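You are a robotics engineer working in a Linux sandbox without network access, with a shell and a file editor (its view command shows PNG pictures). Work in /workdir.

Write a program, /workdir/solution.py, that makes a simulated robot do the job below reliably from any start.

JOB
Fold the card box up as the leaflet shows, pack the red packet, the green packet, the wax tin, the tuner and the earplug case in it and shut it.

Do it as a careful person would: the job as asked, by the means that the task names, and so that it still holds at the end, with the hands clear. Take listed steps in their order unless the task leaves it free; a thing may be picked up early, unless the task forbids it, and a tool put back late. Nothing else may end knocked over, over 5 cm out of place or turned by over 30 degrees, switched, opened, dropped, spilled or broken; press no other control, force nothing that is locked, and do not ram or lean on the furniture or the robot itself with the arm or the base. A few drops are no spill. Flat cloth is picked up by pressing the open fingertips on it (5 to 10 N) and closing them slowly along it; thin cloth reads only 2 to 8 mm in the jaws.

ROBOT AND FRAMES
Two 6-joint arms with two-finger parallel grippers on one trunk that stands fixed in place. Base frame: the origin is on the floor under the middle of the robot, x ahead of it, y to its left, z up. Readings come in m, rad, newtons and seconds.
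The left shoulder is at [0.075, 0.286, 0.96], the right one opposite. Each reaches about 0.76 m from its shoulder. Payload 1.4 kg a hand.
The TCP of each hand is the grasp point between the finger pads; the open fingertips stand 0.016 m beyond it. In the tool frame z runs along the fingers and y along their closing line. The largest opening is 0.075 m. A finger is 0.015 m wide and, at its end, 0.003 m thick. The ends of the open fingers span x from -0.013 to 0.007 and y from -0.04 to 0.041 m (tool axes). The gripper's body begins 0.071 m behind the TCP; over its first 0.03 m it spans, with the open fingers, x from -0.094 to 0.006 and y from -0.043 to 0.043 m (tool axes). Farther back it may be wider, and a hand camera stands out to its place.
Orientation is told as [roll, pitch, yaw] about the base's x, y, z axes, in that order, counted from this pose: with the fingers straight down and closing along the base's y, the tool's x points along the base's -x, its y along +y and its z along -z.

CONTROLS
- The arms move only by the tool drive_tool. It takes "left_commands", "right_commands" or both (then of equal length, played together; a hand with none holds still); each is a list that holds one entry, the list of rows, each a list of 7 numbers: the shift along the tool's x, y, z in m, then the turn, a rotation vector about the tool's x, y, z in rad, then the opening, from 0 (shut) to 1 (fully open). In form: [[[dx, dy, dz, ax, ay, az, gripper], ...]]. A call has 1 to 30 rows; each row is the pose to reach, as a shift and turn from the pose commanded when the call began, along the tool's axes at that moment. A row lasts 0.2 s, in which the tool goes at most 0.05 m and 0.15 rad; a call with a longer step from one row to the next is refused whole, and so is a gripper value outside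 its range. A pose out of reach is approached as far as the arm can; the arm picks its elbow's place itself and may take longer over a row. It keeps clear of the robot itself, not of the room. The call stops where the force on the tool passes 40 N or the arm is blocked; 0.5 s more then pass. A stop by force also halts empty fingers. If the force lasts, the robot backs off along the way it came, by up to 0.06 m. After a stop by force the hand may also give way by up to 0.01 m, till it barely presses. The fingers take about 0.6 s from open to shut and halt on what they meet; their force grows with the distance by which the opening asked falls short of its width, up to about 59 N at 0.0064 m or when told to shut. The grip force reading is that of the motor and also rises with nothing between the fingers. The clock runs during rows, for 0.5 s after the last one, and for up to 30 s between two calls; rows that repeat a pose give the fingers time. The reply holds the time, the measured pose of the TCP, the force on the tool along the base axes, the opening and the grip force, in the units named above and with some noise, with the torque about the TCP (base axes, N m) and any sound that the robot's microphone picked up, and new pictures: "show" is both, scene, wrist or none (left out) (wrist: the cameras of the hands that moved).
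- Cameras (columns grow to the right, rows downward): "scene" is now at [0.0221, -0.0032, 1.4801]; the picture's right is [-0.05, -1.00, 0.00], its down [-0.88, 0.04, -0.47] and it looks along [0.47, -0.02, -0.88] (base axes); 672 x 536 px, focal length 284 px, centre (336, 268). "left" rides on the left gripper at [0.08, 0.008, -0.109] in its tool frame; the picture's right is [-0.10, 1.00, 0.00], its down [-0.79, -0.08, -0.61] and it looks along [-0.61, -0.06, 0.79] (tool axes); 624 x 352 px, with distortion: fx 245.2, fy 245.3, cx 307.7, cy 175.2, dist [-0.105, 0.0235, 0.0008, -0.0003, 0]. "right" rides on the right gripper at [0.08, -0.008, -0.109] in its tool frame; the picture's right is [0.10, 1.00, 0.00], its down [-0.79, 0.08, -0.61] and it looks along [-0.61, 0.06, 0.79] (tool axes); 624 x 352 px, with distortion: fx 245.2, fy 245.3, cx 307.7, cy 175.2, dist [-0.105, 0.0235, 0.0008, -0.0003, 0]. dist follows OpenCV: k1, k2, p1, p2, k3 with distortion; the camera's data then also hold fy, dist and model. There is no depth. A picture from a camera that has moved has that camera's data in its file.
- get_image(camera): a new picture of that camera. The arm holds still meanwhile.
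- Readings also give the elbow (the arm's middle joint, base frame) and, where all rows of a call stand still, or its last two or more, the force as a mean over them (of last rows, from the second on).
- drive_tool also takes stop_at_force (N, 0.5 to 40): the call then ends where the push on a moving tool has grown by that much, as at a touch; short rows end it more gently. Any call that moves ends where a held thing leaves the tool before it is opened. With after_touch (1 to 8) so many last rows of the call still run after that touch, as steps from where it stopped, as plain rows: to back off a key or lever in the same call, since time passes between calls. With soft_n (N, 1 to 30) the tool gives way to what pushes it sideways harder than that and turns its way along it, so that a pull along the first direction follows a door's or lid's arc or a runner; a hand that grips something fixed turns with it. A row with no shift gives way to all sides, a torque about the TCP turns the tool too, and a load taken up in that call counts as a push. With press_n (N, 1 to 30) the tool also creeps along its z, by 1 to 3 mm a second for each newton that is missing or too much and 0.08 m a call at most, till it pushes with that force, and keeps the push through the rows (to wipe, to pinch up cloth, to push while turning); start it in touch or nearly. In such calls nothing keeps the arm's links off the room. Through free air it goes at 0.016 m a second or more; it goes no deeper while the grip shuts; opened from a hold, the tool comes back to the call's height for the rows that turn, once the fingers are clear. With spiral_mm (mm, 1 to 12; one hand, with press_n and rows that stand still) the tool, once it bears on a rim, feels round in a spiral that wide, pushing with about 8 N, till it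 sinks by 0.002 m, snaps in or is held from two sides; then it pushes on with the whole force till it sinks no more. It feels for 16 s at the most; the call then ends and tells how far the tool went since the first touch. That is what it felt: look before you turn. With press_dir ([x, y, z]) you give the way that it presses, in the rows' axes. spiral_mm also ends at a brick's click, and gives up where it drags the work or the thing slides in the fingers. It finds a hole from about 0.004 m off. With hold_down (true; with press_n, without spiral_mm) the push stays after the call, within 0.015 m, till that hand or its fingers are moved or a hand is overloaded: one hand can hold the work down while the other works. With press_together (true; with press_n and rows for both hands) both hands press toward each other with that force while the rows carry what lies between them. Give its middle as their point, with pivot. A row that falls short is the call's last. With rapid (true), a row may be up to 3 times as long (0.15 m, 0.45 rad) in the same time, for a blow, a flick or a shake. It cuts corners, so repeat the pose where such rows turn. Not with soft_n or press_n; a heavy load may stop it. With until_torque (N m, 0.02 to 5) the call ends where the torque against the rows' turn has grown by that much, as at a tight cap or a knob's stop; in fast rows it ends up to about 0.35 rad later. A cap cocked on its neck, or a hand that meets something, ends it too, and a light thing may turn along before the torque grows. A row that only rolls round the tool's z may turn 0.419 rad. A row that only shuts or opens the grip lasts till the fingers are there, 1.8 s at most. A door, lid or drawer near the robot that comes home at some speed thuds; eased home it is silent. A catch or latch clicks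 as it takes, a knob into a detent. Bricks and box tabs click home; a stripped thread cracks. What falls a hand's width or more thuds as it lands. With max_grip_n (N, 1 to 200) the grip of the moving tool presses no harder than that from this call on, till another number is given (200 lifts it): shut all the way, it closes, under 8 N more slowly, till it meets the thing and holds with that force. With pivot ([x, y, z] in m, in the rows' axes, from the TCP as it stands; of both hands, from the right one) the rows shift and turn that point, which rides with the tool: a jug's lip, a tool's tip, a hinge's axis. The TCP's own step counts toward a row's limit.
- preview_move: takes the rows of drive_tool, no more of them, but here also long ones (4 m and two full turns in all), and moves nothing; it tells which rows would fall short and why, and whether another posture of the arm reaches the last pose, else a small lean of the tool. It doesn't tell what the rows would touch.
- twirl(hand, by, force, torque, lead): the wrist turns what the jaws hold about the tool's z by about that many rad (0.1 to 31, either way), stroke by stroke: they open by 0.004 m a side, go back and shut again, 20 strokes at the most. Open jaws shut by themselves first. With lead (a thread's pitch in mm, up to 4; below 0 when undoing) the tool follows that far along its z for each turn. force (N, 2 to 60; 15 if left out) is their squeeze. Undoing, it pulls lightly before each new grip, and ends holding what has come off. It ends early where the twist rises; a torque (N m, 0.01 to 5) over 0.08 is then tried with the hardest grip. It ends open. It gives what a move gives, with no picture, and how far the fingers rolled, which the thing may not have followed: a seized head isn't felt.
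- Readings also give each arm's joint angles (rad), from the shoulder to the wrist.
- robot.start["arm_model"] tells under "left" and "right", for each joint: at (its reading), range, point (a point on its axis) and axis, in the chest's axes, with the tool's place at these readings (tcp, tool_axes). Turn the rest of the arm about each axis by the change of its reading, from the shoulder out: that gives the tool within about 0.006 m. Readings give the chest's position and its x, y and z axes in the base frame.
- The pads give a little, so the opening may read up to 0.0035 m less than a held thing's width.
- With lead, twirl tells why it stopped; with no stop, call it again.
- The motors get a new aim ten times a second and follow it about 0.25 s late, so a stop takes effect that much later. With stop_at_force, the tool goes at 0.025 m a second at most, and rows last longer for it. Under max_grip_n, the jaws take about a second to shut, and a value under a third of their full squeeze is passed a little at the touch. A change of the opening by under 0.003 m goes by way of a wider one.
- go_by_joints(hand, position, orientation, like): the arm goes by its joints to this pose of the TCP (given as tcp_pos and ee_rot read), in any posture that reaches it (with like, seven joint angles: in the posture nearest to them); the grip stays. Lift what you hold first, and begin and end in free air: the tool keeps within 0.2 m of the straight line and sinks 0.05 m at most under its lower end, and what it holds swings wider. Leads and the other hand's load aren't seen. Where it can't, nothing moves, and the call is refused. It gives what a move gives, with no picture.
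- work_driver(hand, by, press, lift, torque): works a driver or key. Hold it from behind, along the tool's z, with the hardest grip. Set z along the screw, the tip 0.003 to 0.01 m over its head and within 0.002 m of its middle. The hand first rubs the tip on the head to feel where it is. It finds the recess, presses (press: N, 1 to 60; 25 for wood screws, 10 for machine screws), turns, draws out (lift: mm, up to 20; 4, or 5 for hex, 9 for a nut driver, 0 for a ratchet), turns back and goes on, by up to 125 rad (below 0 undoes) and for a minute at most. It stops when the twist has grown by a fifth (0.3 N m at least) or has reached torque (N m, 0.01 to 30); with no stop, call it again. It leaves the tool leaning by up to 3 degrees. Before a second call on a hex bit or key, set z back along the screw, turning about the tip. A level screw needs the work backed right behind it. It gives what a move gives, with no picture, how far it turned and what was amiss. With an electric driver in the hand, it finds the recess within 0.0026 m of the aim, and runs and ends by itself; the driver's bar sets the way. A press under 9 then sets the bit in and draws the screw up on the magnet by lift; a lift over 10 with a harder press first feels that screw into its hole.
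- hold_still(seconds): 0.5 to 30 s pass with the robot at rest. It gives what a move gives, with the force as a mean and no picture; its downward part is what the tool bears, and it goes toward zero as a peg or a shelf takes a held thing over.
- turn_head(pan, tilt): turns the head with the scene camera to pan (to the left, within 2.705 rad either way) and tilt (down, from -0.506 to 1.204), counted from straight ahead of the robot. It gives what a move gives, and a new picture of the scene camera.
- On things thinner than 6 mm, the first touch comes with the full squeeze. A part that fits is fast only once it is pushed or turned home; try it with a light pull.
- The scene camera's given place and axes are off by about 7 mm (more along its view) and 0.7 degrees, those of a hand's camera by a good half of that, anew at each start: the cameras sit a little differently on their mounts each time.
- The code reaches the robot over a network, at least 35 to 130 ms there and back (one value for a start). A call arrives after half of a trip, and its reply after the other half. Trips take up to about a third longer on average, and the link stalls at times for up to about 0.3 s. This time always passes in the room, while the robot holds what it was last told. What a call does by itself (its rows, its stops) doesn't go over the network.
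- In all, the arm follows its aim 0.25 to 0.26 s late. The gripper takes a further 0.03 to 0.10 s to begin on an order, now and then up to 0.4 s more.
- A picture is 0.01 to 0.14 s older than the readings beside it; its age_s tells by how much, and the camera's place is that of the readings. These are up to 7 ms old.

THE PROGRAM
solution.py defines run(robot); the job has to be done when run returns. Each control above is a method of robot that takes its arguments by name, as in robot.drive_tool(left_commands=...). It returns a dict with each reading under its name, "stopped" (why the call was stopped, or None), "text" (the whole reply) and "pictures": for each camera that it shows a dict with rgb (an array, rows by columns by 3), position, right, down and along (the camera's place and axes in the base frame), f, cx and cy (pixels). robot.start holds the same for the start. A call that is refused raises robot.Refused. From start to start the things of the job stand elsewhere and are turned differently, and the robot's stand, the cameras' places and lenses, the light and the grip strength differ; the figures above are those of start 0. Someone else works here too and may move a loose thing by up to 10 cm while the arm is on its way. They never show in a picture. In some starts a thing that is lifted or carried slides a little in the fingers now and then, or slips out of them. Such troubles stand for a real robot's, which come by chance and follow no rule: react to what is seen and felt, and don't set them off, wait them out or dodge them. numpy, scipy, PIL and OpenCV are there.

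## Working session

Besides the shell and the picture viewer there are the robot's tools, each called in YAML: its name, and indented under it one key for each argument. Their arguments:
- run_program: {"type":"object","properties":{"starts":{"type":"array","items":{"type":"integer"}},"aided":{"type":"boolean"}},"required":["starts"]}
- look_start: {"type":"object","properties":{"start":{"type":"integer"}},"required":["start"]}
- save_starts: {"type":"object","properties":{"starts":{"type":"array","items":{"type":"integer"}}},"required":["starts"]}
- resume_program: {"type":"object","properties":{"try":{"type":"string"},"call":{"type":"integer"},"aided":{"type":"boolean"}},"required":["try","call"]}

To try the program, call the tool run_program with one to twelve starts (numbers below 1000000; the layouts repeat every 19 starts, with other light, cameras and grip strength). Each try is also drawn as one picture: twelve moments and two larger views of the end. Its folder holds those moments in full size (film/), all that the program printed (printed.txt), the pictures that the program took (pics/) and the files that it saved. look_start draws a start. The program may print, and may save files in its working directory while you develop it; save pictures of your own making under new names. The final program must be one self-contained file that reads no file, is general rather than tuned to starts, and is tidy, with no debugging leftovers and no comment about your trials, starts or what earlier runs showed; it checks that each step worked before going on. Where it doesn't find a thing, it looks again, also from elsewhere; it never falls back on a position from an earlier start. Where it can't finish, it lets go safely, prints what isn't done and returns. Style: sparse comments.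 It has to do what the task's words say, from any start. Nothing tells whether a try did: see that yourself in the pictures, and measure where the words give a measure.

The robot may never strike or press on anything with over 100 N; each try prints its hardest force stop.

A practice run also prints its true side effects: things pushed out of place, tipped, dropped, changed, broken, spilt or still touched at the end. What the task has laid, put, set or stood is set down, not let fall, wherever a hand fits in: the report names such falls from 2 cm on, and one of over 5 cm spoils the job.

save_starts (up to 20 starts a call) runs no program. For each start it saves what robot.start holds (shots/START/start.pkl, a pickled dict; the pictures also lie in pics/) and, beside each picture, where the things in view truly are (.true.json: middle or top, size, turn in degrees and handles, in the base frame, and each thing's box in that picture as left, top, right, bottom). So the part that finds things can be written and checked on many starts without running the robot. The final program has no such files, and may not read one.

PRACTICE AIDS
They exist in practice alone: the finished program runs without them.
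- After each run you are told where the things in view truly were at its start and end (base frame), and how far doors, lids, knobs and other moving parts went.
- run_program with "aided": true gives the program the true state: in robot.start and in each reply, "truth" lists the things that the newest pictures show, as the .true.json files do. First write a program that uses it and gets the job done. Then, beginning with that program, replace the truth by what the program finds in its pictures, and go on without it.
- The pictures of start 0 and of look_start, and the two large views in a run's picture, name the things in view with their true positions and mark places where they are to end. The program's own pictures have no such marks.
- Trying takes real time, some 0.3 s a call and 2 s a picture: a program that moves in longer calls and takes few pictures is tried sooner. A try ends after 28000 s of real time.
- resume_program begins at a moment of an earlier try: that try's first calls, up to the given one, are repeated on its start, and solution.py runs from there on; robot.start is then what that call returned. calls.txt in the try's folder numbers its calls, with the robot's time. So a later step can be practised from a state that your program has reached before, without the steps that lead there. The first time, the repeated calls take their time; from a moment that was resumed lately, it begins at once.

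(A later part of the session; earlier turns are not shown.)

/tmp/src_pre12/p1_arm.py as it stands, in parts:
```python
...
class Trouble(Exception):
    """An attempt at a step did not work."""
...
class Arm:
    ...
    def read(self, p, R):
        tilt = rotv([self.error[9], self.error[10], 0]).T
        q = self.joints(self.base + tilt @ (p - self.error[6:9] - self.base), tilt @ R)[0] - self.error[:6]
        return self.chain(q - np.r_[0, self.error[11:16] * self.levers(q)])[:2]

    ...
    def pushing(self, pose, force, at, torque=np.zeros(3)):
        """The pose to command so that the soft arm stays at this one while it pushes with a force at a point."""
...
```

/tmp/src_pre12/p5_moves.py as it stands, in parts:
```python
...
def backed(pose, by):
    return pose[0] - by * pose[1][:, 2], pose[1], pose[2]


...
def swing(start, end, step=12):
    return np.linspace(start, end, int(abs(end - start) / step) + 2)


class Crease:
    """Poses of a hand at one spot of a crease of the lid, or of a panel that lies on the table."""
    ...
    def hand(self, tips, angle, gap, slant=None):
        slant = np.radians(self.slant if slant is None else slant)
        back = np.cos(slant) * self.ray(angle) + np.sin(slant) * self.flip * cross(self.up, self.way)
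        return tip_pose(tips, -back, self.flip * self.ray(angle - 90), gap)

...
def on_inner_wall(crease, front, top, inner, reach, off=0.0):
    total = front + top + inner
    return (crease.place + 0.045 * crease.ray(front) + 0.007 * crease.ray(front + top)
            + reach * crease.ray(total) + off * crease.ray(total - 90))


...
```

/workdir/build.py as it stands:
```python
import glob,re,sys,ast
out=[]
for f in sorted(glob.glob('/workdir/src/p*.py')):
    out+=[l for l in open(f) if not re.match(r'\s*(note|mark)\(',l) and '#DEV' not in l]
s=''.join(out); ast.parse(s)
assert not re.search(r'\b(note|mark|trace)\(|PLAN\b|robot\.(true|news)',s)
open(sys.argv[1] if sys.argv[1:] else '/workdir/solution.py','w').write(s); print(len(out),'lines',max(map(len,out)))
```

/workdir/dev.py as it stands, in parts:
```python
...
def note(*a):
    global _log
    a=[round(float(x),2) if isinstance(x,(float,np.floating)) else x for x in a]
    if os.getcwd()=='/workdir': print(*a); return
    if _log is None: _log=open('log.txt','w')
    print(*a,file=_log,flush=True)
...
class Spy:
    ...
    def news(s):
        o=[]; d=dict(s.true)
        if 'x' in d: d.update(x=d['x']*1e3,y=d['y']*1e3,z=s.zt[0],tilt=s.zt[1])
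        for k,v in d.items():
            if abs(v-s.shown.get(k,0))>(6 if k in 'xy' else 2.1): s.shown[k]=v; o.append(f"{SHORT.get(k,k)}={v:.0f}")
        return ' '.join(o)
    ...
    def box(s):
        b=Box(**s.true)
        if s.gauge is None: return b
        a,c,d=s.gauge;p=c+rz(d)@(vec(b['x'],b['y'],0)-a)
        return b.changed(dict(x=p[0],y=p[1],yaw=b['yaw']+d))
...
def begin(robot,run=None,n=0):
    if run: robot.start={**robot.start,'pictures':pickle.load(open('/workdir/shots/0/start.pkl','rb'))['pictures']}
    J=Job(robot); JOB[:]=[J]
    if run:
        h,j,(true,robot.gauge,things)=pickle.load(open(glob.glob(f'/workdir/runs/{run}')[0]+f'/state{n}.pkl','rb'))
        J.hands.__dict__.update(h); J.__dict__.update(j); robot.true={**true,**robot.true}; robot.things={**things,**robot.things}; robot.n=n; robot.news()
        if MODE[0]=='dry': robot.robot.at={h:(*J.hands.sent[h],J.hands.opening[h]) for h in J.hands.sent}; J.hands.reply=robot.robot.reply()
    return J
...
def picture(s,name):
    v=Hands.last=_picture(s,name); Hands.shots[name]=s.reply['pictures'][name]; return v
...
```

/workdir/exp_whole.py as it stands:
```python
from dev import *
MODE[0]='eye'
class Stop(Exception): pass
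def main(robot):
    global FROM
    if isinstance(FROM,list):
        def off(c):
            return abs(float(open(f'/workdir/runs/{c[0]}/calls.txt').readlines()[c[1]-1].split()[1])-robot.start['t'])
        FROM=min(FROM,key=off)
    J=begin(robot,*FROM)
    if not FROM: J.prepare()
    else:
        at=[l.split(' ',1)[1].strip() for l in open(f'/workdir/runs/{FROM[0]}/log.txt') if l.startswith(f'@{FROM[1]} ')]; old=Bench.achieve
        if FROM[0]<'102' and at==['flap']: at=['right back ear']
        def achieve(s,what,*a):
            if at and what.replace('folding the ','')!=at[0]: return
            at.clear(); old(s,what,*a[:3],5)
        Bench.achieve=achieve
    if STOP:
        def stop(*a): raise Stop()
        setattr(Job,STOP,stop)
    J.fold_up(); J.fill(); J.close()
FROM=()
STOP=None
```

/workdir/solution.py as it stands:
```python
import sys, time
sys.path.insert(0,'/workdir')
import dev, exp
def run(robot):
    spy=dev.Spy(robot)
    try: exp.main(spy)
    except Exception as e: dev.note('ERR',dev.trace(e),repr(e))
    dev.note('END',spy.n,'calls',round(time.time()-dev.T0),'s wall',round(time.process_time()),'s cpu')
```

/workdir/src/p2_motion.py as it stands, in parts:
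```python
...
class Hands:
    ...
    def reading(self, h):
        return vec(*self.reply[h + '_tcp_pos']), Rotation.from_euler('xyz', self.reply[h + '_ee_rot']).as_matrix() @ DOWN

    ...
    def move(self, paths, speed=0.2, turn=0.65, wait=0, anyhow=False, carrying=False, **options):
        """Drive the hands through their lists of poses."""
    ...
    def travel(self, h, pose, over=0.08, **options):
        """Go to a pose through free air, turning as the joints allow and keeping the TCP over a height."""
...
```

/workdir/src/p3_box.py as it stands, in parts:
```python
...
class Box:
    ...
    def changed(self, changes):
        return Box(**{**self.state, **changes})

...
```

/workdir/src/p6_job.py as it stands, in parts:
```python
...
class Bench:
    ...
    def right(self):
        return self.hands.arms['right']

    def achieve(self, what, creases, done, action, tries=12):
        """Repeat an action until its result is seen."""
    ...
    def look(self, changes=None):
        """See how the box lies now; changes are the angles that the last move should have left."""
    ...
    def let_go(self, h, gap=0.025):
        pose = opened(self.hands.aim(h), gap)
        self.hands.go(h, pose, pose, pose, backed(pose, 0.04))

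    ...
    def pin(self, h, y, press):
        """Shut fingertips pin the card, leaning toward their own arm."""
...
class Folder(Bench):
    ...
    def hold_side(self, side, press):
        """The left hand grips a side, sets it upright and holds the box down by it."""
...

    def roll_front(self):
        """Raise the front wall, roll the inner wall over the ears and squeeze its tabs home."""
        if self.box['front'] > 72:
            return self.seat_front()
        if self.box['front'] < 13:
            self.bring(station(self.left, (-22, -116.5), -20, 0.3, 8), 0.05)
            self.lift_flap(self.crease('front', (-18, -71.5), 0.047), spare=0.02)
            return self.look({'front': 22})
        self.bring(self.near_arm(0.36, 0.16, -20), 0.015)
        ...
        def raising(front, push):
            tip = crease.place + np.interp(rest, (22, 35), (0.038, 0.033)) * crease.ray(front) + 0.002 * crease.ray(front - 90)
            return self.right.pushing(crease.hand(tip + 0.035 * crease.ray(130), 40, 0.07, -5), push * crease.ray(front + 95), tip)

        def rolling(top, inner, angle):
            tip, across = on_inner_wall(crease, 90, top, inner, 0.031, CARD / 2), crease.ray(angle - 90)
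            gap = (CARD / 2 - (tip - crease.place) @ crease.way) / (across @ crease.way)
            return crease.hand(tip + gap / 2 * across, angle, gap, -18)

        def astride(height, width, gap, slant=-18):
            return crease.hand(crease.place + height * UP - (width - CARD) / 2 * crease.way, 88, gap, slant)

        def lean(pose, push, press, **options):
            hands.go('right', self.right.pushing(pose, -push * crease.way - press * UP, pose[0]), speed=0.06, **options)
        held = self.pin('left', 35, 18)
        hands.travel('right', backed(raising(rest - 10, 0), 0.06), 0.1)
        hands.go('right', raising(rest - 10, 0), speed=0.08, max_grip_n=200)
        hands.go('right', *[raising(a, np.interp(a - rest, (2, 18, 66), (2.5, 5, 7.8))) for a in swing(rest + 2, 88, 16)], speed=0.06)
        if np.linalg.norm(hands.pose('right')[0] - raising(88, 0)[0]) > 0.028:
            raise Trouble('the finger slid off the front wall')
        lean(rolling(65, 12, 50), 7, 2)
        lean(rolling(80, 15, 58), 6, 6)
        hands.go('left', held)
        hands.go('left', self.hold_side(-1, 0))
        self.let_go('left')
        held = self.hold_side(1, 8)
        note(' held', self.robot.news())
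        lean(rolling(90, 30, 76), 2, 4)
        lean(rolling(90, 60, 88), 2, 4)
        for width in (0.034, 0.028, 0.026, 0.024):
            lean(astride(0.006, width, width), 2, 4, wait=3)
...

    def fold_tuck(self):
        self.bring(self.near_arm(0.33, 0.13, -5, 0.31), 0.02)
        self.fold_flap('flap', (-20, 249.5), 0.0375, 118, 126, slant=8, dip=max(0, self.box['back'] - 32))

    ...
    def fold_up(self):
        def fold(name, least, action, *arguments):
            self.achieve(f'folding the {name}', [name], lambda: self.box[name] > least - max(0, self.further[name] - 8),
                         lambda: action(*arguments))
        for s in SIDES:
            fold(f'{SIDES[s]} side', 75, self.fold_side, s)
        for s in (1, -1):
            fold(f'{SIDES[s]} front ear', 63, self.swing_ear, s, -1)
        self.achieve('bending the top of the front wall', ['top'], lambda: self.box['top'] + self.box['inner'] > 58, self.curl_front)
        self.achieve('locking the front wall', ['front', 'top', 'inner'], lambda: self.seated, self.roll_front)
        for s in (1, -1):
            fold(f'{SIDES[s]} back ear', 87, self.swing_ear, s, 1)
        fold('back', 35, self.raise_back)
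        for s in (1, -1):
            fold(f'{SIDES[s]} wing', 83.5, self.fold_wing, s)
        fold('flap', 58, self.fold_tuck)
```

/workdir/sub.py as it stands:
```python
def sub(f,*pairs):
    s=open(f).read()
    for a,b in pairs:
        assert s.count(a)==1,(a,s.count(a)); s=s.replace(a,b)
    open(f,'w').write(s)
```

resume_program:
  try: "119_start615"
  call: 267
  aided: true

```text
start 615: the program ran to its end; ended at 612 s after 3 calls; force stops 0; side effects: kit box is still touched; kit box front is still touched; kit box roll is still touched; kit box inner is still touched; kit box right side is still touched; kit box right back ear is still touched; picture: runs/129_start615/film.png
truly, at the start (base frame, m): card box middle [0.386, 0.158, 0.721], turned -97.0 degrees; red packet middle [0.536, -0.289, 0.734], turned -156.0 degrees; card box inside top [0.388, 0.158, 0.723], turned -97.0 degrees; green packet middle [0.455, -0.325, 0.734], turned -156.0 degrees; wax tin middle [0.509, -0.224, 0.734], turned -156.0 degrees; tuner middle [0.427, -0.261, 0.734], turned -156.0 degrees; earplug case middle [0.441, -0.18, 0.734], turned -156.0 degrees; card box right front ear middle [0.277, 0.056, 0.721], turned to -0.0 degrees (shut 90.0, open 0.0); card box right side middle [0.373, 0.045, 0.721], turned to 0.0 degrees (shut 90.0, open 0.0); card box front wall middle [0.292, 0.169, 0.721], turned to -0.0 degrees (shut 90.0, open 0.0); card box wall top middle [0.267, 0.172, 0.721], turned to -0.0 degrees (shut 90.0, open 0.0); card box inner wall middle [0.241, 0.175, 0.721], turned to 0.0 degrees (shut 90.0, open 0.0); card box right back ear middle [0.466, 0.034, 0.721], turned to 0.0 degrees (shut 90.0, open 0.0); card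 box back wall middle [0.48, 0.147, 0.721], turned to -0.0 degrees (shut 90.0, open 0.0); card box left front ear middle [0.303, 0.283, 0.721], turned to -0.0 degrees (shut 90.0, open 0.0); card box left side middle [0.399, 0.272, 0.721], turned to 0.0 degrees (shut 90.0, open 0.0)
truly, at the end (base frame, m): card box middle [0.354, 0.163, 0.723], turned -20.0 degrees; red packet middle [0.536, -0.289, 0.734], turned -156.0 degrees; card box inside top [0.355, 0.165, 0.724], turned -20.0 degrees; green packet middle [0.455, -0.325, 0.734], turned -156.0 degrees; wax tin middle [0.509, -0.224, 0.734], turned -156.0 degrees; tuner middle [0.427, -0.261, 0.734], turned -156.0 degrees; card box front wall middle [0.328, 0.093, 0.747], turned to 80.7 degrees (shut 90.0, open 0.0); card box inner wall middle [0.334, 0.107, 0.765], turned to 126.2 degrees (shut 90.0, open 0.0); card box right back ear middle [0.472, 0.22, 0.743], turned to -0.6 degrees (shut 90.0, open 0.0); card box wall top middle [0.327, 0.089, 0.772], turned to -0.7 degrees (shut 90.0, open 0.0); card box right front ear middle [0.389, 0.077, 0.747], turned to 89.1 degrees (shut 90.0, open 0.0); card box right side middle [0.44, 0.132, 0.746], turned to 90.4 degrees (shut 90.0, open 0.0); card box back wall middle [0.386, 0.252, 0.721], turned to 1.2 degrees (shut 90.0, open 0.0); card box left side middle [0.268, 0.195, 0.746], turned to 89.6 degrees (shut 90.0, open 0.0); card box right lid wing middle [0.516, 0.302, 0.722], turned to 0.9 degrees (shut 90.0, open 0.0); card box lid middle [0.417, 0.335, 0.721], turned to -0.0 degrees (shut 90.0, open 0.0)
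truly, parts that move: card box right front ear turns from 90 (shut) to 0 (open) degrees: -0 at the start, -0 to 94.7 on the way, 89.1 at the end; card box right side turns from 90 (shut) to 0 (open) degrees: 0 at the start, 0 to 92.1 on the way, 90.4 at the end; card box front wall turns from 90 (shut) to 0 (open) degrees: -0 at the start, -0 to 90.1 on the way, 80.7 at the end; card box wall top turns from 90 (shut) to 0 (open) degrees: -0 at the start, -0.7 to 85.7 on the way, -0.7 at the end; card box inner wall turns from 90 (shut) to 0 (open) degrees: 0 at the start, 0 to 126.2 on the way, 126.2 at the end; card box right back ear turns from 90 (shut) to 0 (open) degrees: 0 at the start, -0.8 to 0.8 on the way, -0.6 at the end; card box back wall turns from 90 (shut) to 0 (open) degrees: -0 at the start, -0.2 to 1.9 on the way, 1.2 at the end; card box left front ear turns from 90 (shut) to 0 (open) degrees: -0 at the start, -0 to 94.7 on the way, 89 at the end
left tip [92.  55.4 22. ] [  0.  -43.3 -90.2] 2.2 49.6
right tip [ 22.9 -55.9   7. ] [ 23.2   6.7 -97. ] 34.6 47.2
oints allow a turn about the tool's z of: [3.84, -0.175]
chest position: [0.0001, -0.0001, 0.9601]
chest axes: [[1.0, 0.0, 0.0], [0.0, 1.0, 0.0001], [0.0, -0.0001, 1.0]]
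head pan, tilt: [0.099, 1.101]
```

```bash
cd /workdir; python - <<'E'
from sub import sub
f='src/p6_job.py'
s=open(f).read()
a=s.index("        def rolling(top, inner, angle):"); b=s.index("    def fold_tuck(self):")
new='''        def rolling(top, inner, angle):
            tip = on_inner_wall(crease, 90, top, inner, 0.026 if self.further['inner'] else 0.031, CARD / 2)
            across = crease.ray(angle - 90)
            gap = (CARD / 2 - (tip - crease.place) @ crease.way) / (across @ crease.way)
            return crease.hand(tip + gap / 2 * across, angle, gap, -18)
        held = self.pin('left', 35, 18)
        hands.travel('right', backed(raising(rest - 10, 0), 0.06), 0.1)
        hands.go('right', raising(rest - 10, 0), speed=0.08, max_grip_n=200)
        hands.go('right', *[raising(a, np.interp(a - rest, (2, 18, 66), (2.5, 5, 7.8))) for a in swing(rest + 2, 88, 16)], speed=0.06)
        if np.linalg.norm(hands.pose('right')[0] - raising(88, 0)[0]) > 0.028:
            raise Trouble('the finger slid off the front wall')
        self.lean(rolling(65, 12, 50), 7, 2)
        self.lean(rolling(80, 15, 58), 6, 6)
        hands.go('left', held)
        hands.go('left', self.hold_side(-1, 0))
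        self.let_go('left')
        held = self.hold_side(1, 8)
        note(' held', self.robot.news())
        self.lean(rolling(90, 30, 76), 2, 4)
        self.lean(rolling(90, 60, 88), 2, 4)
        hands.move({'right': [self.squeeze_front(crease)], 'left': [held]})
        self.let_go('left')
        self.let_go('right', 0.04)
        self.look({'front': 88, 'top': 72, 'inner': 105})

'''
s=s[:a]+new+s[b:]
s=s.replace("    def roll_front(self):",'''    def lean(self, pose, push, press, **options):
        """The right hand goes to a pose and bears from there inward and down on the front wall."""
        force = rz(self.box['yaw']) @ vec(0, push, -press)
        self.hands.go('right', self.right.pushing(pose, force, pose[0]), speed=0.06, **options)

    def squeeze_front(self, crease):
        """Bite and rock the double wall until the jaws show it closed; returns the pose that then holds it lightly."""
        def astride(height, width, gap, slant=-18):
            return crease.hand(crease.place + height * UP - (width - CARD) / 2 * crease.way, 88, gap, slant)
        for _ in range(4):
            # Once its crease has given, the inner wall would spring up edge on between wide jaws.
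            width = 0.026 if self.further['inner'] else 0.034
            self.lean(astride(0.006, width, width), 2, 4, wait=3)
            self.lean(astride(0.006, width, width), 2, 0)
            self.further['inner'] += 1
            self.lean(astride(0.006, 0.012, 0), 1, 0, wait=5)
            for slant in (-8, -22, -8, -18):
                self.lean(astride(0.007, 0.01, 0, slant), 1, 0)
            note(' squeezed', self.hands.gap('right') * 1e3, self.robot.news())
            if self.hands.gap('right') < 0.01:
                break
        self.lean(astride(0.007, 0.01, 0), 1, 0, max_grip_n=10, wait=5)
        return astride(0.007, 0.01, 0)

    def roll_front(self):''')
open(f,'w').write(s)
E
cat > exp.py <<'E'
from dev import *
MODE[0]='eye'
def main(robot):
    J=begin(robot,'125_start615',232); H=J.hands; H.lost=set(H.arms); J.further['inner']=1
    if H.gap('right')<.03:
        for c in ('scene','right','left'): H.picture(c)
        J.box=robot.box(); H.sent={h:H.reading(h) for h in H.arms}; H.opening={h:0 for h in H.arms}
        J.box=J.box.changed(dict(zip('xy',J.box.at(0,-18,0))))
        crease=Crease(J.right,J.box,'front',(30,-71.5),.045); crease.flip=1
        pose=crease.hand(crease.place+.007*UP-.0035*crease.way,88,0,-18)
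        H.sent['right']=J.right.read(*J.right.pushing(pose,-crease.way,pose[0])[:2])
        J.squeeze_front(crease); return
    J.look({'front':88,'top':72,'inner':105})
    J.achieve('locking the front wall',['front','top','inner'],lambda: J.seated,J.roll_front,4)
E
python sweep.py 2>&1 | tail -8 | cut -c1-160; cat sweep.py | head -30
```

```text
d-6: ok 378
d6: ok 384
d8: ok 384
d11: ROOM -0.006 right 4 raise_back:450 pin:242 | ok 385
r-7: OFF -13.   6. -10. raise_back:441 | ok 378
r7: ok 378
l-4: ok 378
l4: ok 378
"""dry runs with the arms' errors of all layouts and with larger made-up ones"""
import dev,traceback,sys,io,contextlib,multiprocessing
from dev import *
dev.MODE[0]='dry'; dev.Hands.picture=lambda s,n:None
dev.note=lambda *a:a[0] in('unreachable','TROUBLE') and print(*a)
E=pickle.load(open('errs.pkl','rb'))
def made(d,side,roll=0,lean=0):
    e=Arm.PRIOR.copy(); e[3]=np.radians(d); e[4]=np.radians(lean); e[5]=np.radians(roll); e[13]=.075
    a=Arm(side); a.error=e; p=vec(.35,.25*a.side,.8); e[6:9]-=a.real(p,DOWN)[0]-p; return e
for d in (-11,-8,-6,6,8,11): E[f'd{d}']=[made(d,'left'),made(d,'right')]
for d in (-7,7): E[f'r{d}']=[made(0,'left',d),made(0,'right',d)]
for d in (-4,4): E[f'l{d}']=[made(0,'left',0,d),made(0,'right',0,d)]
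_bring=Bench.bring
def bring(s,place,within=.02):
    _bring(s,place,within); d=(s.box.place-place)*[1e3,1e3,1]
    if np.abs(d).max()>8 and 'roll_front' not in str(where()): print('OFF',d.round(),where()[-1])
Bench.bring=bring
def one(k):
    out=io.StringIO()
    with contextlib.redirect_stdout(out):
        r=dev.Fake(); robot=dev.Spy(r); dev.DONE.clear()
        try:
            J=begin(robot); J.clutter=Clutter.__new__(Clutter); J.clutter.distance=np.ones((200,260))
            for h,e in zip(('left','right'),E[k]): J.hands.arms[h].error=r.arms[h].error=e
            J.box=Box(*station(J.left,(-91.5,20),-13,.335,-92))
            J.fold_up(); J.find_goods()
            for n in GOODS: r.held=GOODS[n][0][1]/1e3; J.further[n]=4; J.pack(n)
            J.fill(); J.close(); print('ok',robot.n)
        except Exception as e: print('DRY ERR',[f'{f.name}:{f.lineno}' for f in traceback.extract_tb(e.__traceback__)][1:],repr(e))
    L=list(dict.fromkeys(re.sub(r"['\[\],]",'',l)[:150] for l in out.getvalue().split('\n') if l))
```

resume_program:
  try: "119_start615"
  call: 242
  aided: true

```text
start 615: the program ran to its end; ended at 640 s after 46 calls; force stops 0; side effects: none; picture: runs/130_start615/film.png
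truly, at the start (base frame, m): card box middle [0.386, 0.158, 0.721], turned -97.0 degrees; red packet middle [0.536, -0.289, 0.734], turned -156.0 degrees; card box inside top [0.388, 0.158, 0.723], turned -97.0 degrees; green packet middle [0.455, -0.325, 0.734], turned -156.0 degrees; wax tin middle [0.509, -0.224, 0.734], turned -156.0 degrees; tuner middle [0.427, -0.261, 0.734], turned -156.0 degrees; earplug case middle [0.441, -0.18, 0.734], turned -156.0 degrees; card box right front ear middle [0.277, 0.056, 0.721], turned to -0.0 degrees (shut 90.0, open 0.0); card box right side middle [0.373, 0.045, 0.721], turned to 0.0 degrees (shut 90.0, open 0.0); card box front wall middle [0.292, 0.169, 0.721], turned to -0.0 degrees (shut 90.0, open 0.0); card box wall top middle [0.267, 0.172, 0.721], turned to -0.0 degrees (shut 90.0, open 0.0); card box inner wall middle [0.241, 0.175, 0.721], turned to 0.0 degrees (shut 90.0, open 0.0); card box right back ear middle [0.466, 0.034, 0.721], turned to 0.0 degrees (shut 90.0, open 0.0); card box back wall middle [0.48, 0.147, 0.721], turned to -0.0 degrees (shut 90.0, open 0.0); card box left front ear middle [0.303, 0.283, 0.721], turned to -0.0 degrees (shut 90.0, open 0.0); card box left side middle [0.399, 0.272, 0.721], turned to 0.0 degrees (shut 90.0, open 0.0)
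truly, at the end (base frame, m): card box middle [0.363, 0.162, 0.722], turned -21.0 degrees; red packet middle [0.536, -0.289, 0.734], turned -156.0 degrees; card box inside top [0.363, 0.164, 0.723], turned -21.0 degrees; green packet middle [0.455, -0.325, 0.734], turned -156.0 degrees; wax tin middle [0.509, -0.224, 0.734], turned -156.0 degrees; earplug case middle [0.441, -0.18, 0.734], turned -156.0 degrees; card box left lid wing middle [0.331, 0.373, 0.722], turned to 0.5 degrees (shut 90.0, open 0.0); card box left back ear middle [0.309, 0.283, 0.744], turned to -1.3 degrees (shut 90.0, open 0.0); card box lid flap middle [0.457, 0.413, 0.722], turned to 0.0 degrees (shut 90.0, open 0.0); card box lid middle [0.427, 0.334, 0.721], turned to 0.1 degrees (shut 90.0, open 0.0); card box back wall middle [0.396, 0.251, 0.722], turned to -0.1 degrees (shut 90.0, open 0.0); card box left side middle [0.277, 0.195, 0.744], turned to 89.2 degrees (shut 90.0, open 0.0); goods tray middle [0.468, -0.243, 0.726], turned -156.0 degrees; card box wall top middle [0.339, 0.098, 0.767], turned to 90.6 degrees (shut 90.0, open 0.0); card box front wall middle [0.337, 0.095, 0.744], turned to 89.4 degrees (shut 90.0, open 0.0); card box inner wall middle [0.34, 0.102, 0.744], turned to 88.5 degrees (shut 90.0, open 0.0)
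truly, parts that move: card box right front ear turns from 90 (shut) to 0 (open) degrees: -0 at the start, -0 to 95.9 on the way, 89.6 at the end; card box right side turns from 90 (shut) to 0 (open) degrees: 0 at the start, 0 to 91.7 on the way, 90.8 at the end; card box front wall turns from 90 (shut) to 0 (open) degrees: -0 at the start, -0 to 90.9 on the way, 89.4 at the end; card box wall top turns from 90 (shut) to 0 (open) degrees: -0 at the start, -0 to 90.6 on the way, 90.6 at the end; card box inner wall turns from 90 (shut) to 0 (open) degrees: 0 at the start, 0 to 109.2 on the way, 88.5 at the end; card box right back ear turns from 90 (shut) to 0 (open) degrees: 0 at the start, -1 to 1.8 on the way, -0.9 at the end; card box back wall turns from 90 (shut) to 0 (open) degrees: -0 at the start, -0.6 to 1 on the way, -0.1 at the end; card box left front ear turns from 90 (shut) to 0 (open) degrees: -0 at the start, -0 to 95.9 on the way, 89.6 at the end
```

resume_program:
  try: "119_start615"
  call: 233
  aided: true

```text
start 615: the program ran to its end; ended at 559 s after 11 calls; force stops 0; side effects: kit box front is still touched; kit box inner is still touched; kit box right side is still touched; kit box right back ear is still touched; picture: runs/131_start615/film.png
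truly, at the start (base frame, m): card box middle [0.386, 0.158, 0.721], turned -97.0 degrees; red packet middle [0.536, -0.289, 0.734], turned -156.0 degrees; card box inside top [0.388, 0.158, 0.723], turned -97.0 degrees; green packet middle [0.455, -0.325, 0.734], turned -156.0 degrees; wax tin middle [0.509, -0.224, 0.734], turned -156.0 degrees; tuner middle [0.427, -0.261, 0.734], turned -156.0 degrees; earplug case middle [0.441, -0.18, 0.734], turned -156.0 degrees; card box right front ear middle [0.277, 0.056, 0.721], turned to -0.0 degrees (shut 90.0, open 0.0); card box right side middle [0.373, 0.045, 0.721], turned to 0.0 degrees (shut 90.0, open 0.0); card box front wall middle [0.292, 0.169, 0.721], turned to -0.0 degrees (shut 90.0, open 0.0); card box wall top middle [0.267, 0.172, 0.721], turned to -0.0 degrees (shut 90.0, open 0.0); card box inner wall middle [0.241, 0.175, 0.721], turned to 0.0 degrees (shut 90.0, open 0.0); card box right back ear middle [0.466, 0.034, 0.721], turned to 0.0 degrees (shut 90.0, open 0.0); card box back wall middle [0.48, 0.147, 0.721], turned to -0.0 degrees (shut 90.0, open 0.0); card box left front ear middle [0.303, 0.283, 0.721], turned to -0.0 degrees (shut 90.0, open 0.0); card box left side middle [0.399, 0.272, 0.721], turned to 0.0 degrees (shut 90.0, open 0.0)
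truly, at the end (base frame, m): card box middle [0.366, 0.175, 0.722], turned -19.0 degrees; red packet middle [0.536, -0.289, 0.734], turned -156.0 degrees; card box inside top [0.367, 0.177, 0.723], turned -19.0 degrees; green packet middle [0.455, -0.325, 0.734], turned -156.0 degrees; wax tin middle [0.509, -0.224, 0.734], turned -156.0 degrees; tuner middle [0.427, -0.261, 0.734], turned -156.0 degrees; card box inner wall middle [0.345, 0.114, 0.747], turned to 109.1 degrees (shut 90.0, open 0.0); card box front wall middle [0.343, 0.107, 0.744], turned to 89.9 degrees (shut 90.0, open 0.0); card box wall top middle [0.344, 0.111, 0.768], turned to 70.7 degrees (shut 90.0, open 0.0); card box right front ear middle [0.403, 0.09, 0.744], turned to 89.6 degrees (shut 90.0, open 0.0); card box right side middle [0.452, 0.146, 0.744], turned to 91.0 degrees (shut 90.0, open 0.0); card box right back ear middle [0.483, 0.235, 0.744], turned to -0.8 degrees (shut 90.0, open 0.0); card box back wall middle [0.396, 0.265, 0.722], turned to 0.1 degrees (shut 90.0, open 0.0); card box left side middle [0.279, 0.205, 0.744], turned to 89.4 degrees (shut 90.0, open 0.0); card box right lid wing middle [0.524, 0.318, 0.722], turned to 0.6 degrees (shut 90.0, open 0.0); card box lid middle [0.425, 0.349, 0.722], turned to 0.0 degrees (shut 90.0, open 0.0)
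truly, parts that move: card box right front ear turns from 90 (shut) to 0 (open) degrees: -0 at the start, -0 to 89.6 on the way, 89.6 at the end; card box right side turns from 90 (shut) to 0 (open) degrees: 0 at the start, 0 to 92 on the way, 91 at the end; card box front wall turns from 90 (shut) to 0 (open) degrees: -0 at the start, -0 to 89.9 on the way, 89.9 at the end; card box wall top turns from 90 (shut) to 0 (open) degrees: -0 at the start, -0 to 91.6 on the way, 70.7 at the end; card box inner wall turns from 90 (shut) to 0 (open) degrees: 0 at the start, 0 to 110 on the way, 109.1 at the end; card box right back ear turns from 90 (shut) to 0 (open) degrees: 0 at the start, -0.8 to 0 on the way, -0.8 at the end; card box back wall turns from 90 (shut) to 0 (open) degrees: -0 at the start, -0 to 1 on the way, 0.1 at the end; card box left front ear turns from 90 (shut) to 0 (open) degrees: -0 at the start, -0 to -0 on the way, -0 at the end
```

```bash
cd /workdir; cat runs/130_start615/log.txt | cut -c1-150; grep -E "lean|click" runs/130_start615/trace.txt | cut -c1-130 | head -64; cat runs/131_start615/{log,trace}.txt | cut -c1-150
```

```text
  > front=50 !top+22 !inner-19
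@237 locking the front wall
 held y=173 rfe=89 rs=91 front=84 top=62 inner=56 lfe=89
 squeezed 8.9 y=166 front=90 top=73 inner=108 ls=89
  > top=81 inner=98
@271 locking the front wall
  > top=91 inner=88 !top-9 !inner+8
END 278 calls 81 s wall 3 s cpu
243 lean:351 r(30,-56,48) e(12,-26,-13) F(1,-5,-0) g42.9/1 rfe=96 front=91 lfe=96
244 lean:351 r(27,-57,33) e(13,-11,6) F(1,-7,4) g38.7/1 rfe=90 front=87 top=61 inner=54 lfe=90
254 lean:351 r(21,-49,27) e(-1,8,8) F(-0,-4,2) g31.6/1 top=73 inner=63 ls=88
255 lean:351 r(22,-52,22) e(-0,6,10) F(-1,-5,2) g21.2/0 front=88 top=87 inner=70
256 lean:351 r(23,-50,5) e(1,7,9) F(-0,-2,2) g25.5/1 
257 lean:351 r(25,-50,6) e(-4,-3,-7) F(0,-4,0) g25.9/1 
258 lean:351 r(25,-58,6) e(-4,2,-3) F(1,4,0) g9.4/44 top=71 inner=109
259 lean:351 r(27,-62,9) e(-3,-1,-2) F(-2,-8,0) g8.9/42 yaw=-18 z=6 tilt=4
260 lean:351 r(24,-63,7) e(-4,-1,-4) F(2,-3,2) g9.0/42 z=-0 tilt=0
261 lean:351 r(26,-64,9) e(-4,-3,-2) F(-3,-7,0) g8.8/41 y=166 z=6 tilt=4
262 lean:351 r(24,-63,6) e(-5,-1,-4) F(2,3,-2) g8.9/42 z=-0 tilt=0
263 lean:351 r(23,-63,6) e(-5,-1,-4) F(1,0,-0) g9.2/13 
266 let_go:169 r(18,-69,44) e(1,0,-3) F(1,2,-1) g40.3/0 yaw=-21 top=81 inner=98 z=0 heard: click, click
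 squeezed 9.6 y=174 top=71 inner=110
END 243 calls 15 s wall 1 s cpu
236 lean:351 r(27,-45,11) e(4,11,16) F(1,-2,2) g26.5/0 x=370 y=183 yaw=-19 rfe=90 rs=91 front=89 top=92 inner=69 lfe=77 ls=90
237 lean:351 r(28,-43,13) e(-1,3,0) F(-0,-6,0) g26.6/0 inner=65
238 lean:351 r(29,-49,14) e(-0,11,4) F(0,2,0) g13.0/47 top=73 inner=100
239 lean:351 r(32,-51,16) e(1,9,5) F(-1,5,-1) g10.6/35 top=70 inner=107 z=4
240 lean:351 r(28,-53,14) e(-1,8,4) F(4,7,0) g10.5/34 z=-0
241 lean:351 r(31,-56,17) e(-0,4,6) F(-0,9,-2) g9.7/50 y=176 inner=110 z=6 tilt=4
242 lean:351 r(27,-58,14) e(-2,3,3) F(3,6,1) g9.6/50 z=0 tilt=0
243 lean:351 r(26,-57,14) e(-3,4,3) F(1,3,-0) g9.7/13 
```

```bash
cd /workdir && cp exp_whole.py exp.py && python build.py && cp solution.py good/v7.py && cp -r src good/src_v7; python -m pyflakes solution.py 2>/dev/null; diff good/v6.py solution.py | grep '^>' | cut -c1-150
```

```text
1824 lines 150
>         self.working, self.further, self.seated = [], collections.Counter(), False
>         if self.further['front'] and not hands.clicks:
>             pinched = over(0.012, 0)
>             hands.go('left', opened(pinched, 0.04), speed=0.06, max_grip_n=200)
>             hands.go('left', pinched, wait=6)
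>             # A light grip keeps the tabs over their slots while it drags the inner wall down.
>             hands.go('left', pinched, max_grip_n=10, wait=4)
>             hands.go('left', self.left.pushing(pinched, -20 * UP, pinched[0]), speed=0.04, wait=3)
>             hands.go('left', over(0.007, 0), *[over(0.007, 0.04)] * 5, over(0.06, 0.04))
>         self.seated = hands.clicks > 0
>     def lean(self, pose, push, press, **options):
>         """The right hand goes to a pose and bears from there inward and down on the front wall."""
>         force = rz(self.box['yaw']) @ vec(0, push, -press)
>         self.hands.go('right', self.right.pushing(pose, force, pose[0]), speed=0.06, **options)
> 
>     def squeeze_front(self, crease):
>         """Bite and rock the double wall until the jaws show it closed; returns the pose that then holds it lightly."""
>         def astride(height, width, gap, slant=-18):
>             return crease.hand(crease.place + height * UP - (width - CARD) / 2 * crease.way, 88, gap, slant)
>         for _ in range(4):
>             # Once its crease has given, the inner wall would spring up edge on between wide jaws.
>             width = 0.026 if self.further['inner'] else 0.034
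>             self.lean(astride(0.006, width, width), 2, 4, wait=3)
>             self.lean(astride(0.006, width, width), 2, 0)
>             self.further['inner'] += 1
>             self.lean(astride(0.006, 0.012, 0), 1, 0, wait=5)
>             for slant in (-8, -22, -8, -18):
>                 self.lean(astride(0.007, 0.01, 0, slant), 1, 0)
>             if self.hands.gap('right') < 0.01:
>                 break
>         self.lean(astride(0.007, 0.01, 0), 1, 0, max_grip_n=10, wait=5)
>         return astride(0.007, 0.01, 0)
> 
>             tip = on_inner_wall(crease, 90, top, inner, 0.026 if self.further['inner'] else 0.031, CARD / 2)
>             across = crease.ray(angle - 90)
>         self.lean(rolling(65, 12, 50), 7, 2)
>         self.lean(rolling(80, 15, 58), 6, 6)
>         self.lean(rolling(90, 30, 76), 2, 4)
>         self.lean(rolling(90, 60, 88), 2, 4)
>         hands.move({'right': [self.squeeze_front(crease)], 'left': [held]})
>         self.achieve('locking the front wall', ['front', 'top', 'inner'], lambda: self.seated, self.roll_front)
```

run_program:
  starts: [703,704,705,706,707,708,709,710,711,712,713,714]

```text
start 703: the program ran to its end; ended at 1396 s after 554 calls; force stops 0; side effects: none; picture: runs/132_start703/film.png
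truly, at the start (base frame, m): card box middle [0.404, 0.181, 0.721], turned -97.0 degrees; red packet middle [0.529, -0.194, 0.734], turned 172.0 degrees; card box inside top [0.406, 0.18, 0.723], turned -97.0 degrees; green packet middle [0.441, -0.182, 0.734], turned 172.0 degrees; wax tin middle [0.54, -0.125, 0.734], turned 172.0 degrees; tuner middle [0.451, -0.113, 0.734], turned 172.0 degrees; earplug case middle [0.505, -0.052, 0.734], turned 172.0 degrees; card box right front ear middle [0.294, 0.079, 0.721], turned to -0.0 degrees (shut 90.0, open 0.0); card box front wall middle [0.311, 0.192, 0.721], turned to -0.0 degrees (shut 90.0, open 0.0); card box wall top middle [0.285, 0.195, 0.721], turned to -0.0 degrees (shut 90.0, open 0.0); card box inner wall middle [0.26, 0.198, 0.721], turned to 0.0 degrees (shut 90.0, open 0.0); card box right side middle [0.39, 0.067, 0.721], turned to 0.0 degrees (shut 90.0, open 0.0); card box left front ear middle [0.322, 0.306, 0.721], turned to -0.0 degrees (shut 90.0, open 0.0); card box right back ear middle [0.483, 0.056, 0.721], turned to 0.0 degrees (shut 90.0, open 0.0); card box back wall middle [0.498, 0.169, 0.721], turned to -0.0 degrees (shut 90.0, open 0.0); card box left side middle [0.418, 0.294, 0.721], turned to 0.0 degrees (shut 90.0, open 0.0)
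truly, at the end (base frame, m): card box inside top [0.343, 0.134, 0.723], turned -6.0 degrees; card box wall top middle [0.336, 0.064, 0.767], turned to 89.5 degrees (shut 90.0, open 0.0); card box front wall middle [0.336, 0.06, 0.744], turned to 89.3 degrees (shut 90.0, open 0.0); card box inner wall middle [0.336, 0.068, 0.744], turned to 89.6 degrees (shut 90.0, open 0.0); card box lid flap middle [0.337, 0.072, 0.744], turned to 85.2 degrees (shut 90.0, open 0.0); card box back wall middle [0.351, 0.204, 0.744], turned to 87.3 degrees (shut 90.0, open 0.0); goods tray middle [0.496, -0.119, 0.726], turned 172.0 degrees; card box left lid wing middle [0.257, 0.146, 0.748], turned to 89.3 degrees (shut 90.0, open 0.0); card box lid middle [0.344, 0.139, 0.765], turned to 94.4 degrees (shut 90.0, open 0.0); card box left side middle [0.252, 0.142, 0.744], turned to 89.5 degrees (shut 90.0, open 0.0); card box right side middle [0.434, 0.122, 0.744], turned to 89.5 degrees (shut 90.0, open 0.0)
truly, parts that move: card box right front ear turns from 90 (shut) to 0 (open) degrees: -0 at the start, -6.1 to 117.8 on the way, 89.6 at the end; card box front wall turns from 90 (shut) to 0 (open) degrees: -0 at the start, -0.3 to 93.7 on the way, 89.3 at the end; card box wall top turns from 90 (shut) to 0 (open) degrees: -0 at the start, -0 to 106.3 on the way, 89.5 at the end; card box inner wall turns from 90 (shut) to 0 (open) degrees: 0 at the start, 0 to 110.8 on the way, 89.6 at the end; card box right side turns from 90 (shut) to 0 (open) degrees: 0 at the start, 0 to 138.8 on the way, 89.5 at the end; card box left front ear turns from 90 (shut) to 0 (open) degrees: -0 at the start, -5 to 128.9 on the way, 89.6 at the end; card box right back ear turns from 90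 (shut) to 0 (open) degrees: 0 at the start, -6.4 to 149 on the way, 89.4 at the end; card box back wall turns from 90 (shut) to 0 (open) degrees: -0 at the start, -1.6 to 90.7 on the way, 87.3 at the end
The box is folded, packed and shut.

start 704: the program ran to its end; ended at 1411 s after 559 calls; force stops 0; side effects: none; picture: runs/132_start704/film.png
truly, at the start (base frame, m): card box middle [0.341, 0.06, 0.721], turned -71.0 degrees; red packet middle [0.331, -0.21, 0.734], turned 15.0 degrees; card box inside top [0.343, 0.061, 0.723], turned -71.0 degrees; green packet middle [0.417, -0.188, 0.734], turned 15.0 degrees; wax tin middle [0.347, -0.278, 0.734], turned 15.0 degrees; tuner middle [0.434, -0.256, 0.734], turned 15.0 degrees; earplug case middle [0.407, -0.333, 0.734], turned 15.0 degrees; card box front wall middle [0.252, 0.03, 0.721], turned to -0.0 degrees (shut 90.0, open 0.0); card box wall top middle [0.228, 0.021, 0.721], turned to -0.0 degrees (shut 90.0, open 0.0); goods tray middle [0.39, -0.267, 0.726], turned 15.0 degrees; card box inner wall middle [0.204, 0.013, 0.721], turned to 0.0 degrees (shut 90.0, open 0.0); card box right front ear middle [0.287, -0.079, 0.721], turned to -0.0 degrees (shut 90.0, open 0.0); card box right side middle [0.378, -0.048, 0.721], turned to 0.0 degrees (shut 90.0, open 0.0); card box left front ear middle [0.213, 0.137, 0.721], turned to -0.0 degrees (shut 90.0, open 0.0); card box left side middle [0.305, 0.168, 0.721], turned to 0.0 degrees (shut 90.0, open 0.0); card box back wall middle [0.431, 0.09, 0.721], turned to -0.0 degrees (shut 90.0, open 0.0)
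truly, at the end (base frame, m): card box middle [0.333, 0.124, 0.721], turned -6.0 degrees; card box inside top [0.333, 0.126, 0.723], turned -6.0 degrees; goods tray middle [0.39, -0.267, 0.726], turned 15.0 degrees; card box wall top middle [0.326, 0.056, 0.767], turned to 90.3 degrees (shut 90.0, open 0.0); card box front wall middle [0.325, 0.053, 0.744], turned to 89.3 degrees (shut 90.0, open 0.0); card box inner wall middle [0.326, 0.06, 0.744], turned to 88.8 degrees (shut 90.0, open 0.0); card box back wall middle [0.341, 0.196, 0.744], turned to 87.4 degrees (shut 90.0, open 0.0); card box lid flap middle [0.327, 0.064, 0.743], turned to 84.6 degrees (shut 90.0, open 0.0); card box lid middle [0.334, 0.131, 0.764], turned to 95.0 degrees (shut 90.0, open 0.0); card box left lid wing middle [0.247, 0.138, 0.747], turned to 88.9 degrees (shut 90.0, open 0.0); card box left side middle [0.242, 0.134, 0.744], turned to 89.7 degrees (shut 90.0, open 0.0); card box right side middle [0.424, 0.114, 0.744], turned to 89.6 degrees (shut 90.0, open 0.0); orange t-shirt middle [0.648, 0.572, 0.755], its own corners (two of the hem, then the upper outer ends) [[0.653, 0.652, 0.722], [0.671, 0.577, 0.721], [0.55, 0.555, 0.721], [0.721, 0.632, 0.723]], the middle of its top edge [0.596, 0.48, 0.722], 17% lying open
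truly, parts that move: card box front wall turns from 90 (shut) to 0 (open) degrees: -0 at the start, -0.2 to 93.9 on the way, 89.3 at the end; card box wall top turns from 90 (shut) to 0 (open) degrees: -0 at the start, -0 to 110.7 on the way, 90.3 at the end; card box inner wall turns from 90 (shut) to 0 (open) degrees: 0 at the start, 0 to 107.3 on the way, 88.8 at the end; card box right front ear turns from 90 (shut) to 0 (open) degrees: -0 at the start, -5.8 to 122.5 on the way, 89.6 at the end; card box right side turns from 90 (shut) to 0 (open) degrees: 0 at the start, 0 to 138.6 on the way, 89.6 at the end; card box left front ear turns from 90 (shut) to 0 (open) degrees: -0 at the start, -6.1 to 130.3 on the way, 89.6 at the end; card box left side turns from 90 (shut) to 0 (open) degrees: 0 at the start, 0 to 138.7 on the way, 89.7 at the end; card box back wall turns from 90 (shut) to 0 (open) degrees: -0 at the start, -1.9 to 90.6 on the way, 87.4 at the end
The box is folded, packed and shut.

start 705: the program ran to its end; ended at 1480 s after 577 calls; force stops 0; side effects: none; picture: runs/132_start705/film.png
truly, at the start (base frame, m): card box middle [0.442, 0.12, 0.721], turned -112.0 degrees; red packet middle [0.474, -0.256, 0.734], turned 98.0 degrees; card box inside top [0.444, 0.119, 0.723], turned -112.0 degrees; green packet middle [0.461, -0.168, 0.734], turned 98.0 degrees; wax tin middle [0.544, -0.248, 0.734], turned 98.0 degrees; tuner middle [0.53, -0.159, 0.734], turned 98.0 degrees; earplug case middle [0.604, -0.193, 0.734], turned 98.0 degrees; card box right front ear middle [0.311, 0.049, 0.721], turned to -0.0 degrees (shut 90.0, open 0.0); card box right side middle [0.401, 0.014, 0.721], turned to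 0.0 degrees (shut 90.0, open 0.0); card box front wall middle [0.355, 0.154, 0.721], turned to -0.0 degrees (shut 90.0, open 0.0); card box wall top middle [0.331, 0.164, 0.721], turned to -0.0 degrees (shut 90.0, open 0.0); card box inner wall middle [0.307, 0.173, 0.721], turned to 0.0 degrees (shut 90.0, open 0.0); card box right back ear middle [0.488, -0.02, 0.721], turned to 0.0 degrees (shut 90.0, open 0.0); card box back wall middle [0.53, 0.085, 0.721], turned to -0.0 degrees (shut 90.0, open 0.0); card box left front ear middle [0.394, 0.261, 0.721], turned to -0.0 degrees (shut 90.0, open 0.0); goods tray middle [0.537, -0.203, 0.726], turned 98.0 degrees
truly, at the end (base frame, m): card box middle [0.308, 0.124, 0.721], turned -7.0 degrees; card box inside top [0.308, 0.126, 0.723], turned -7.0 degrees; card box wall top middle [0.3, 0.056, 0.766], turned to 91.7 degrees (shut 90.0, open 0.0); card box front wall middle [0.3, 0.053, 0.744], turned to 89.4 degrees (shut 90.0, open 0.0); card box inner wall middle [0.3, 0.06, 0.744], turned to 87.4 degrees (shut 90.0, open 0.0); card box lid flap middle [0.301, 0.065, 0.742], turned to 84.3 degrees (shut 90.0, open 0.0); card box back wall middle [0.316, 0.196, 0.744], turned to 87.4 degrees (shut 90.0, open 0.0); card box lid middle [0.309, 0.131, 0.763], turned to 95.2 degrees (shut 90.0, open 0.0); goods tray middle [0.537, -0.203, 0.726], turned 98.0 degrees; card box left lid wing middle [0.222, 0.139, 0.746], turned to 88.5 degrees (shut 90.0, open 0.0); card box left side middle [0.217, 0.135, 0.744], turned to 89.7 degrees (shut 90.0, open 0.0); card box right side middle [0.399, 0.114, 0.744], turned to 89.7 degrees (shut 90.0, open 0.0)
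truly, parts that move: card box right front ear turns from 90 (shut) to 0 (open) degrees: -0 at the start, -5.8 to 124.5 on the way, 89.6 at the end; card box right side turns from 90 (shut) to 0 (open) degrees: 0 at the start, -0.1 to 138.6 on the way, 89.7 at the end; card box front wall turns from 90 (shut) to 0 (open) degrees: -0 at the start, -0.2 to 93.9 on the way, 89.4 at the end; card box wall top turns from 90 (shut) to 0 (open) degrees: -0 at the start, -0 to 110.9 on the way, 91.7 at the end; card box inner wall turns from 90 (shut) to 0 (open) degrees: 0 at the start, 0 to 110.5 on the way, 87.4 at the end; card box right back ear turns from 90 (shut) to 0 (open) degrees: 0 at the start, -6 to 150.9 on the way, 89.4 at the end; card box back wall turns from 90 (shut) to 0 (open) degrees: -0 at the start, -2 to 90.7 on the way, 87.4 at the end; card box left front ear turns from 90 (shut) to 0 (open) degrees: -0 at the start, -5.7 to 124.2 on the way, 89.6 at the end
The box is folded, packed and shut.

start 706: the program ran to its end; ended at 1456 s after 578 calls; force stops 1, the hardest at 40 N; side effects: none; picture: runs/132_start706/film.png
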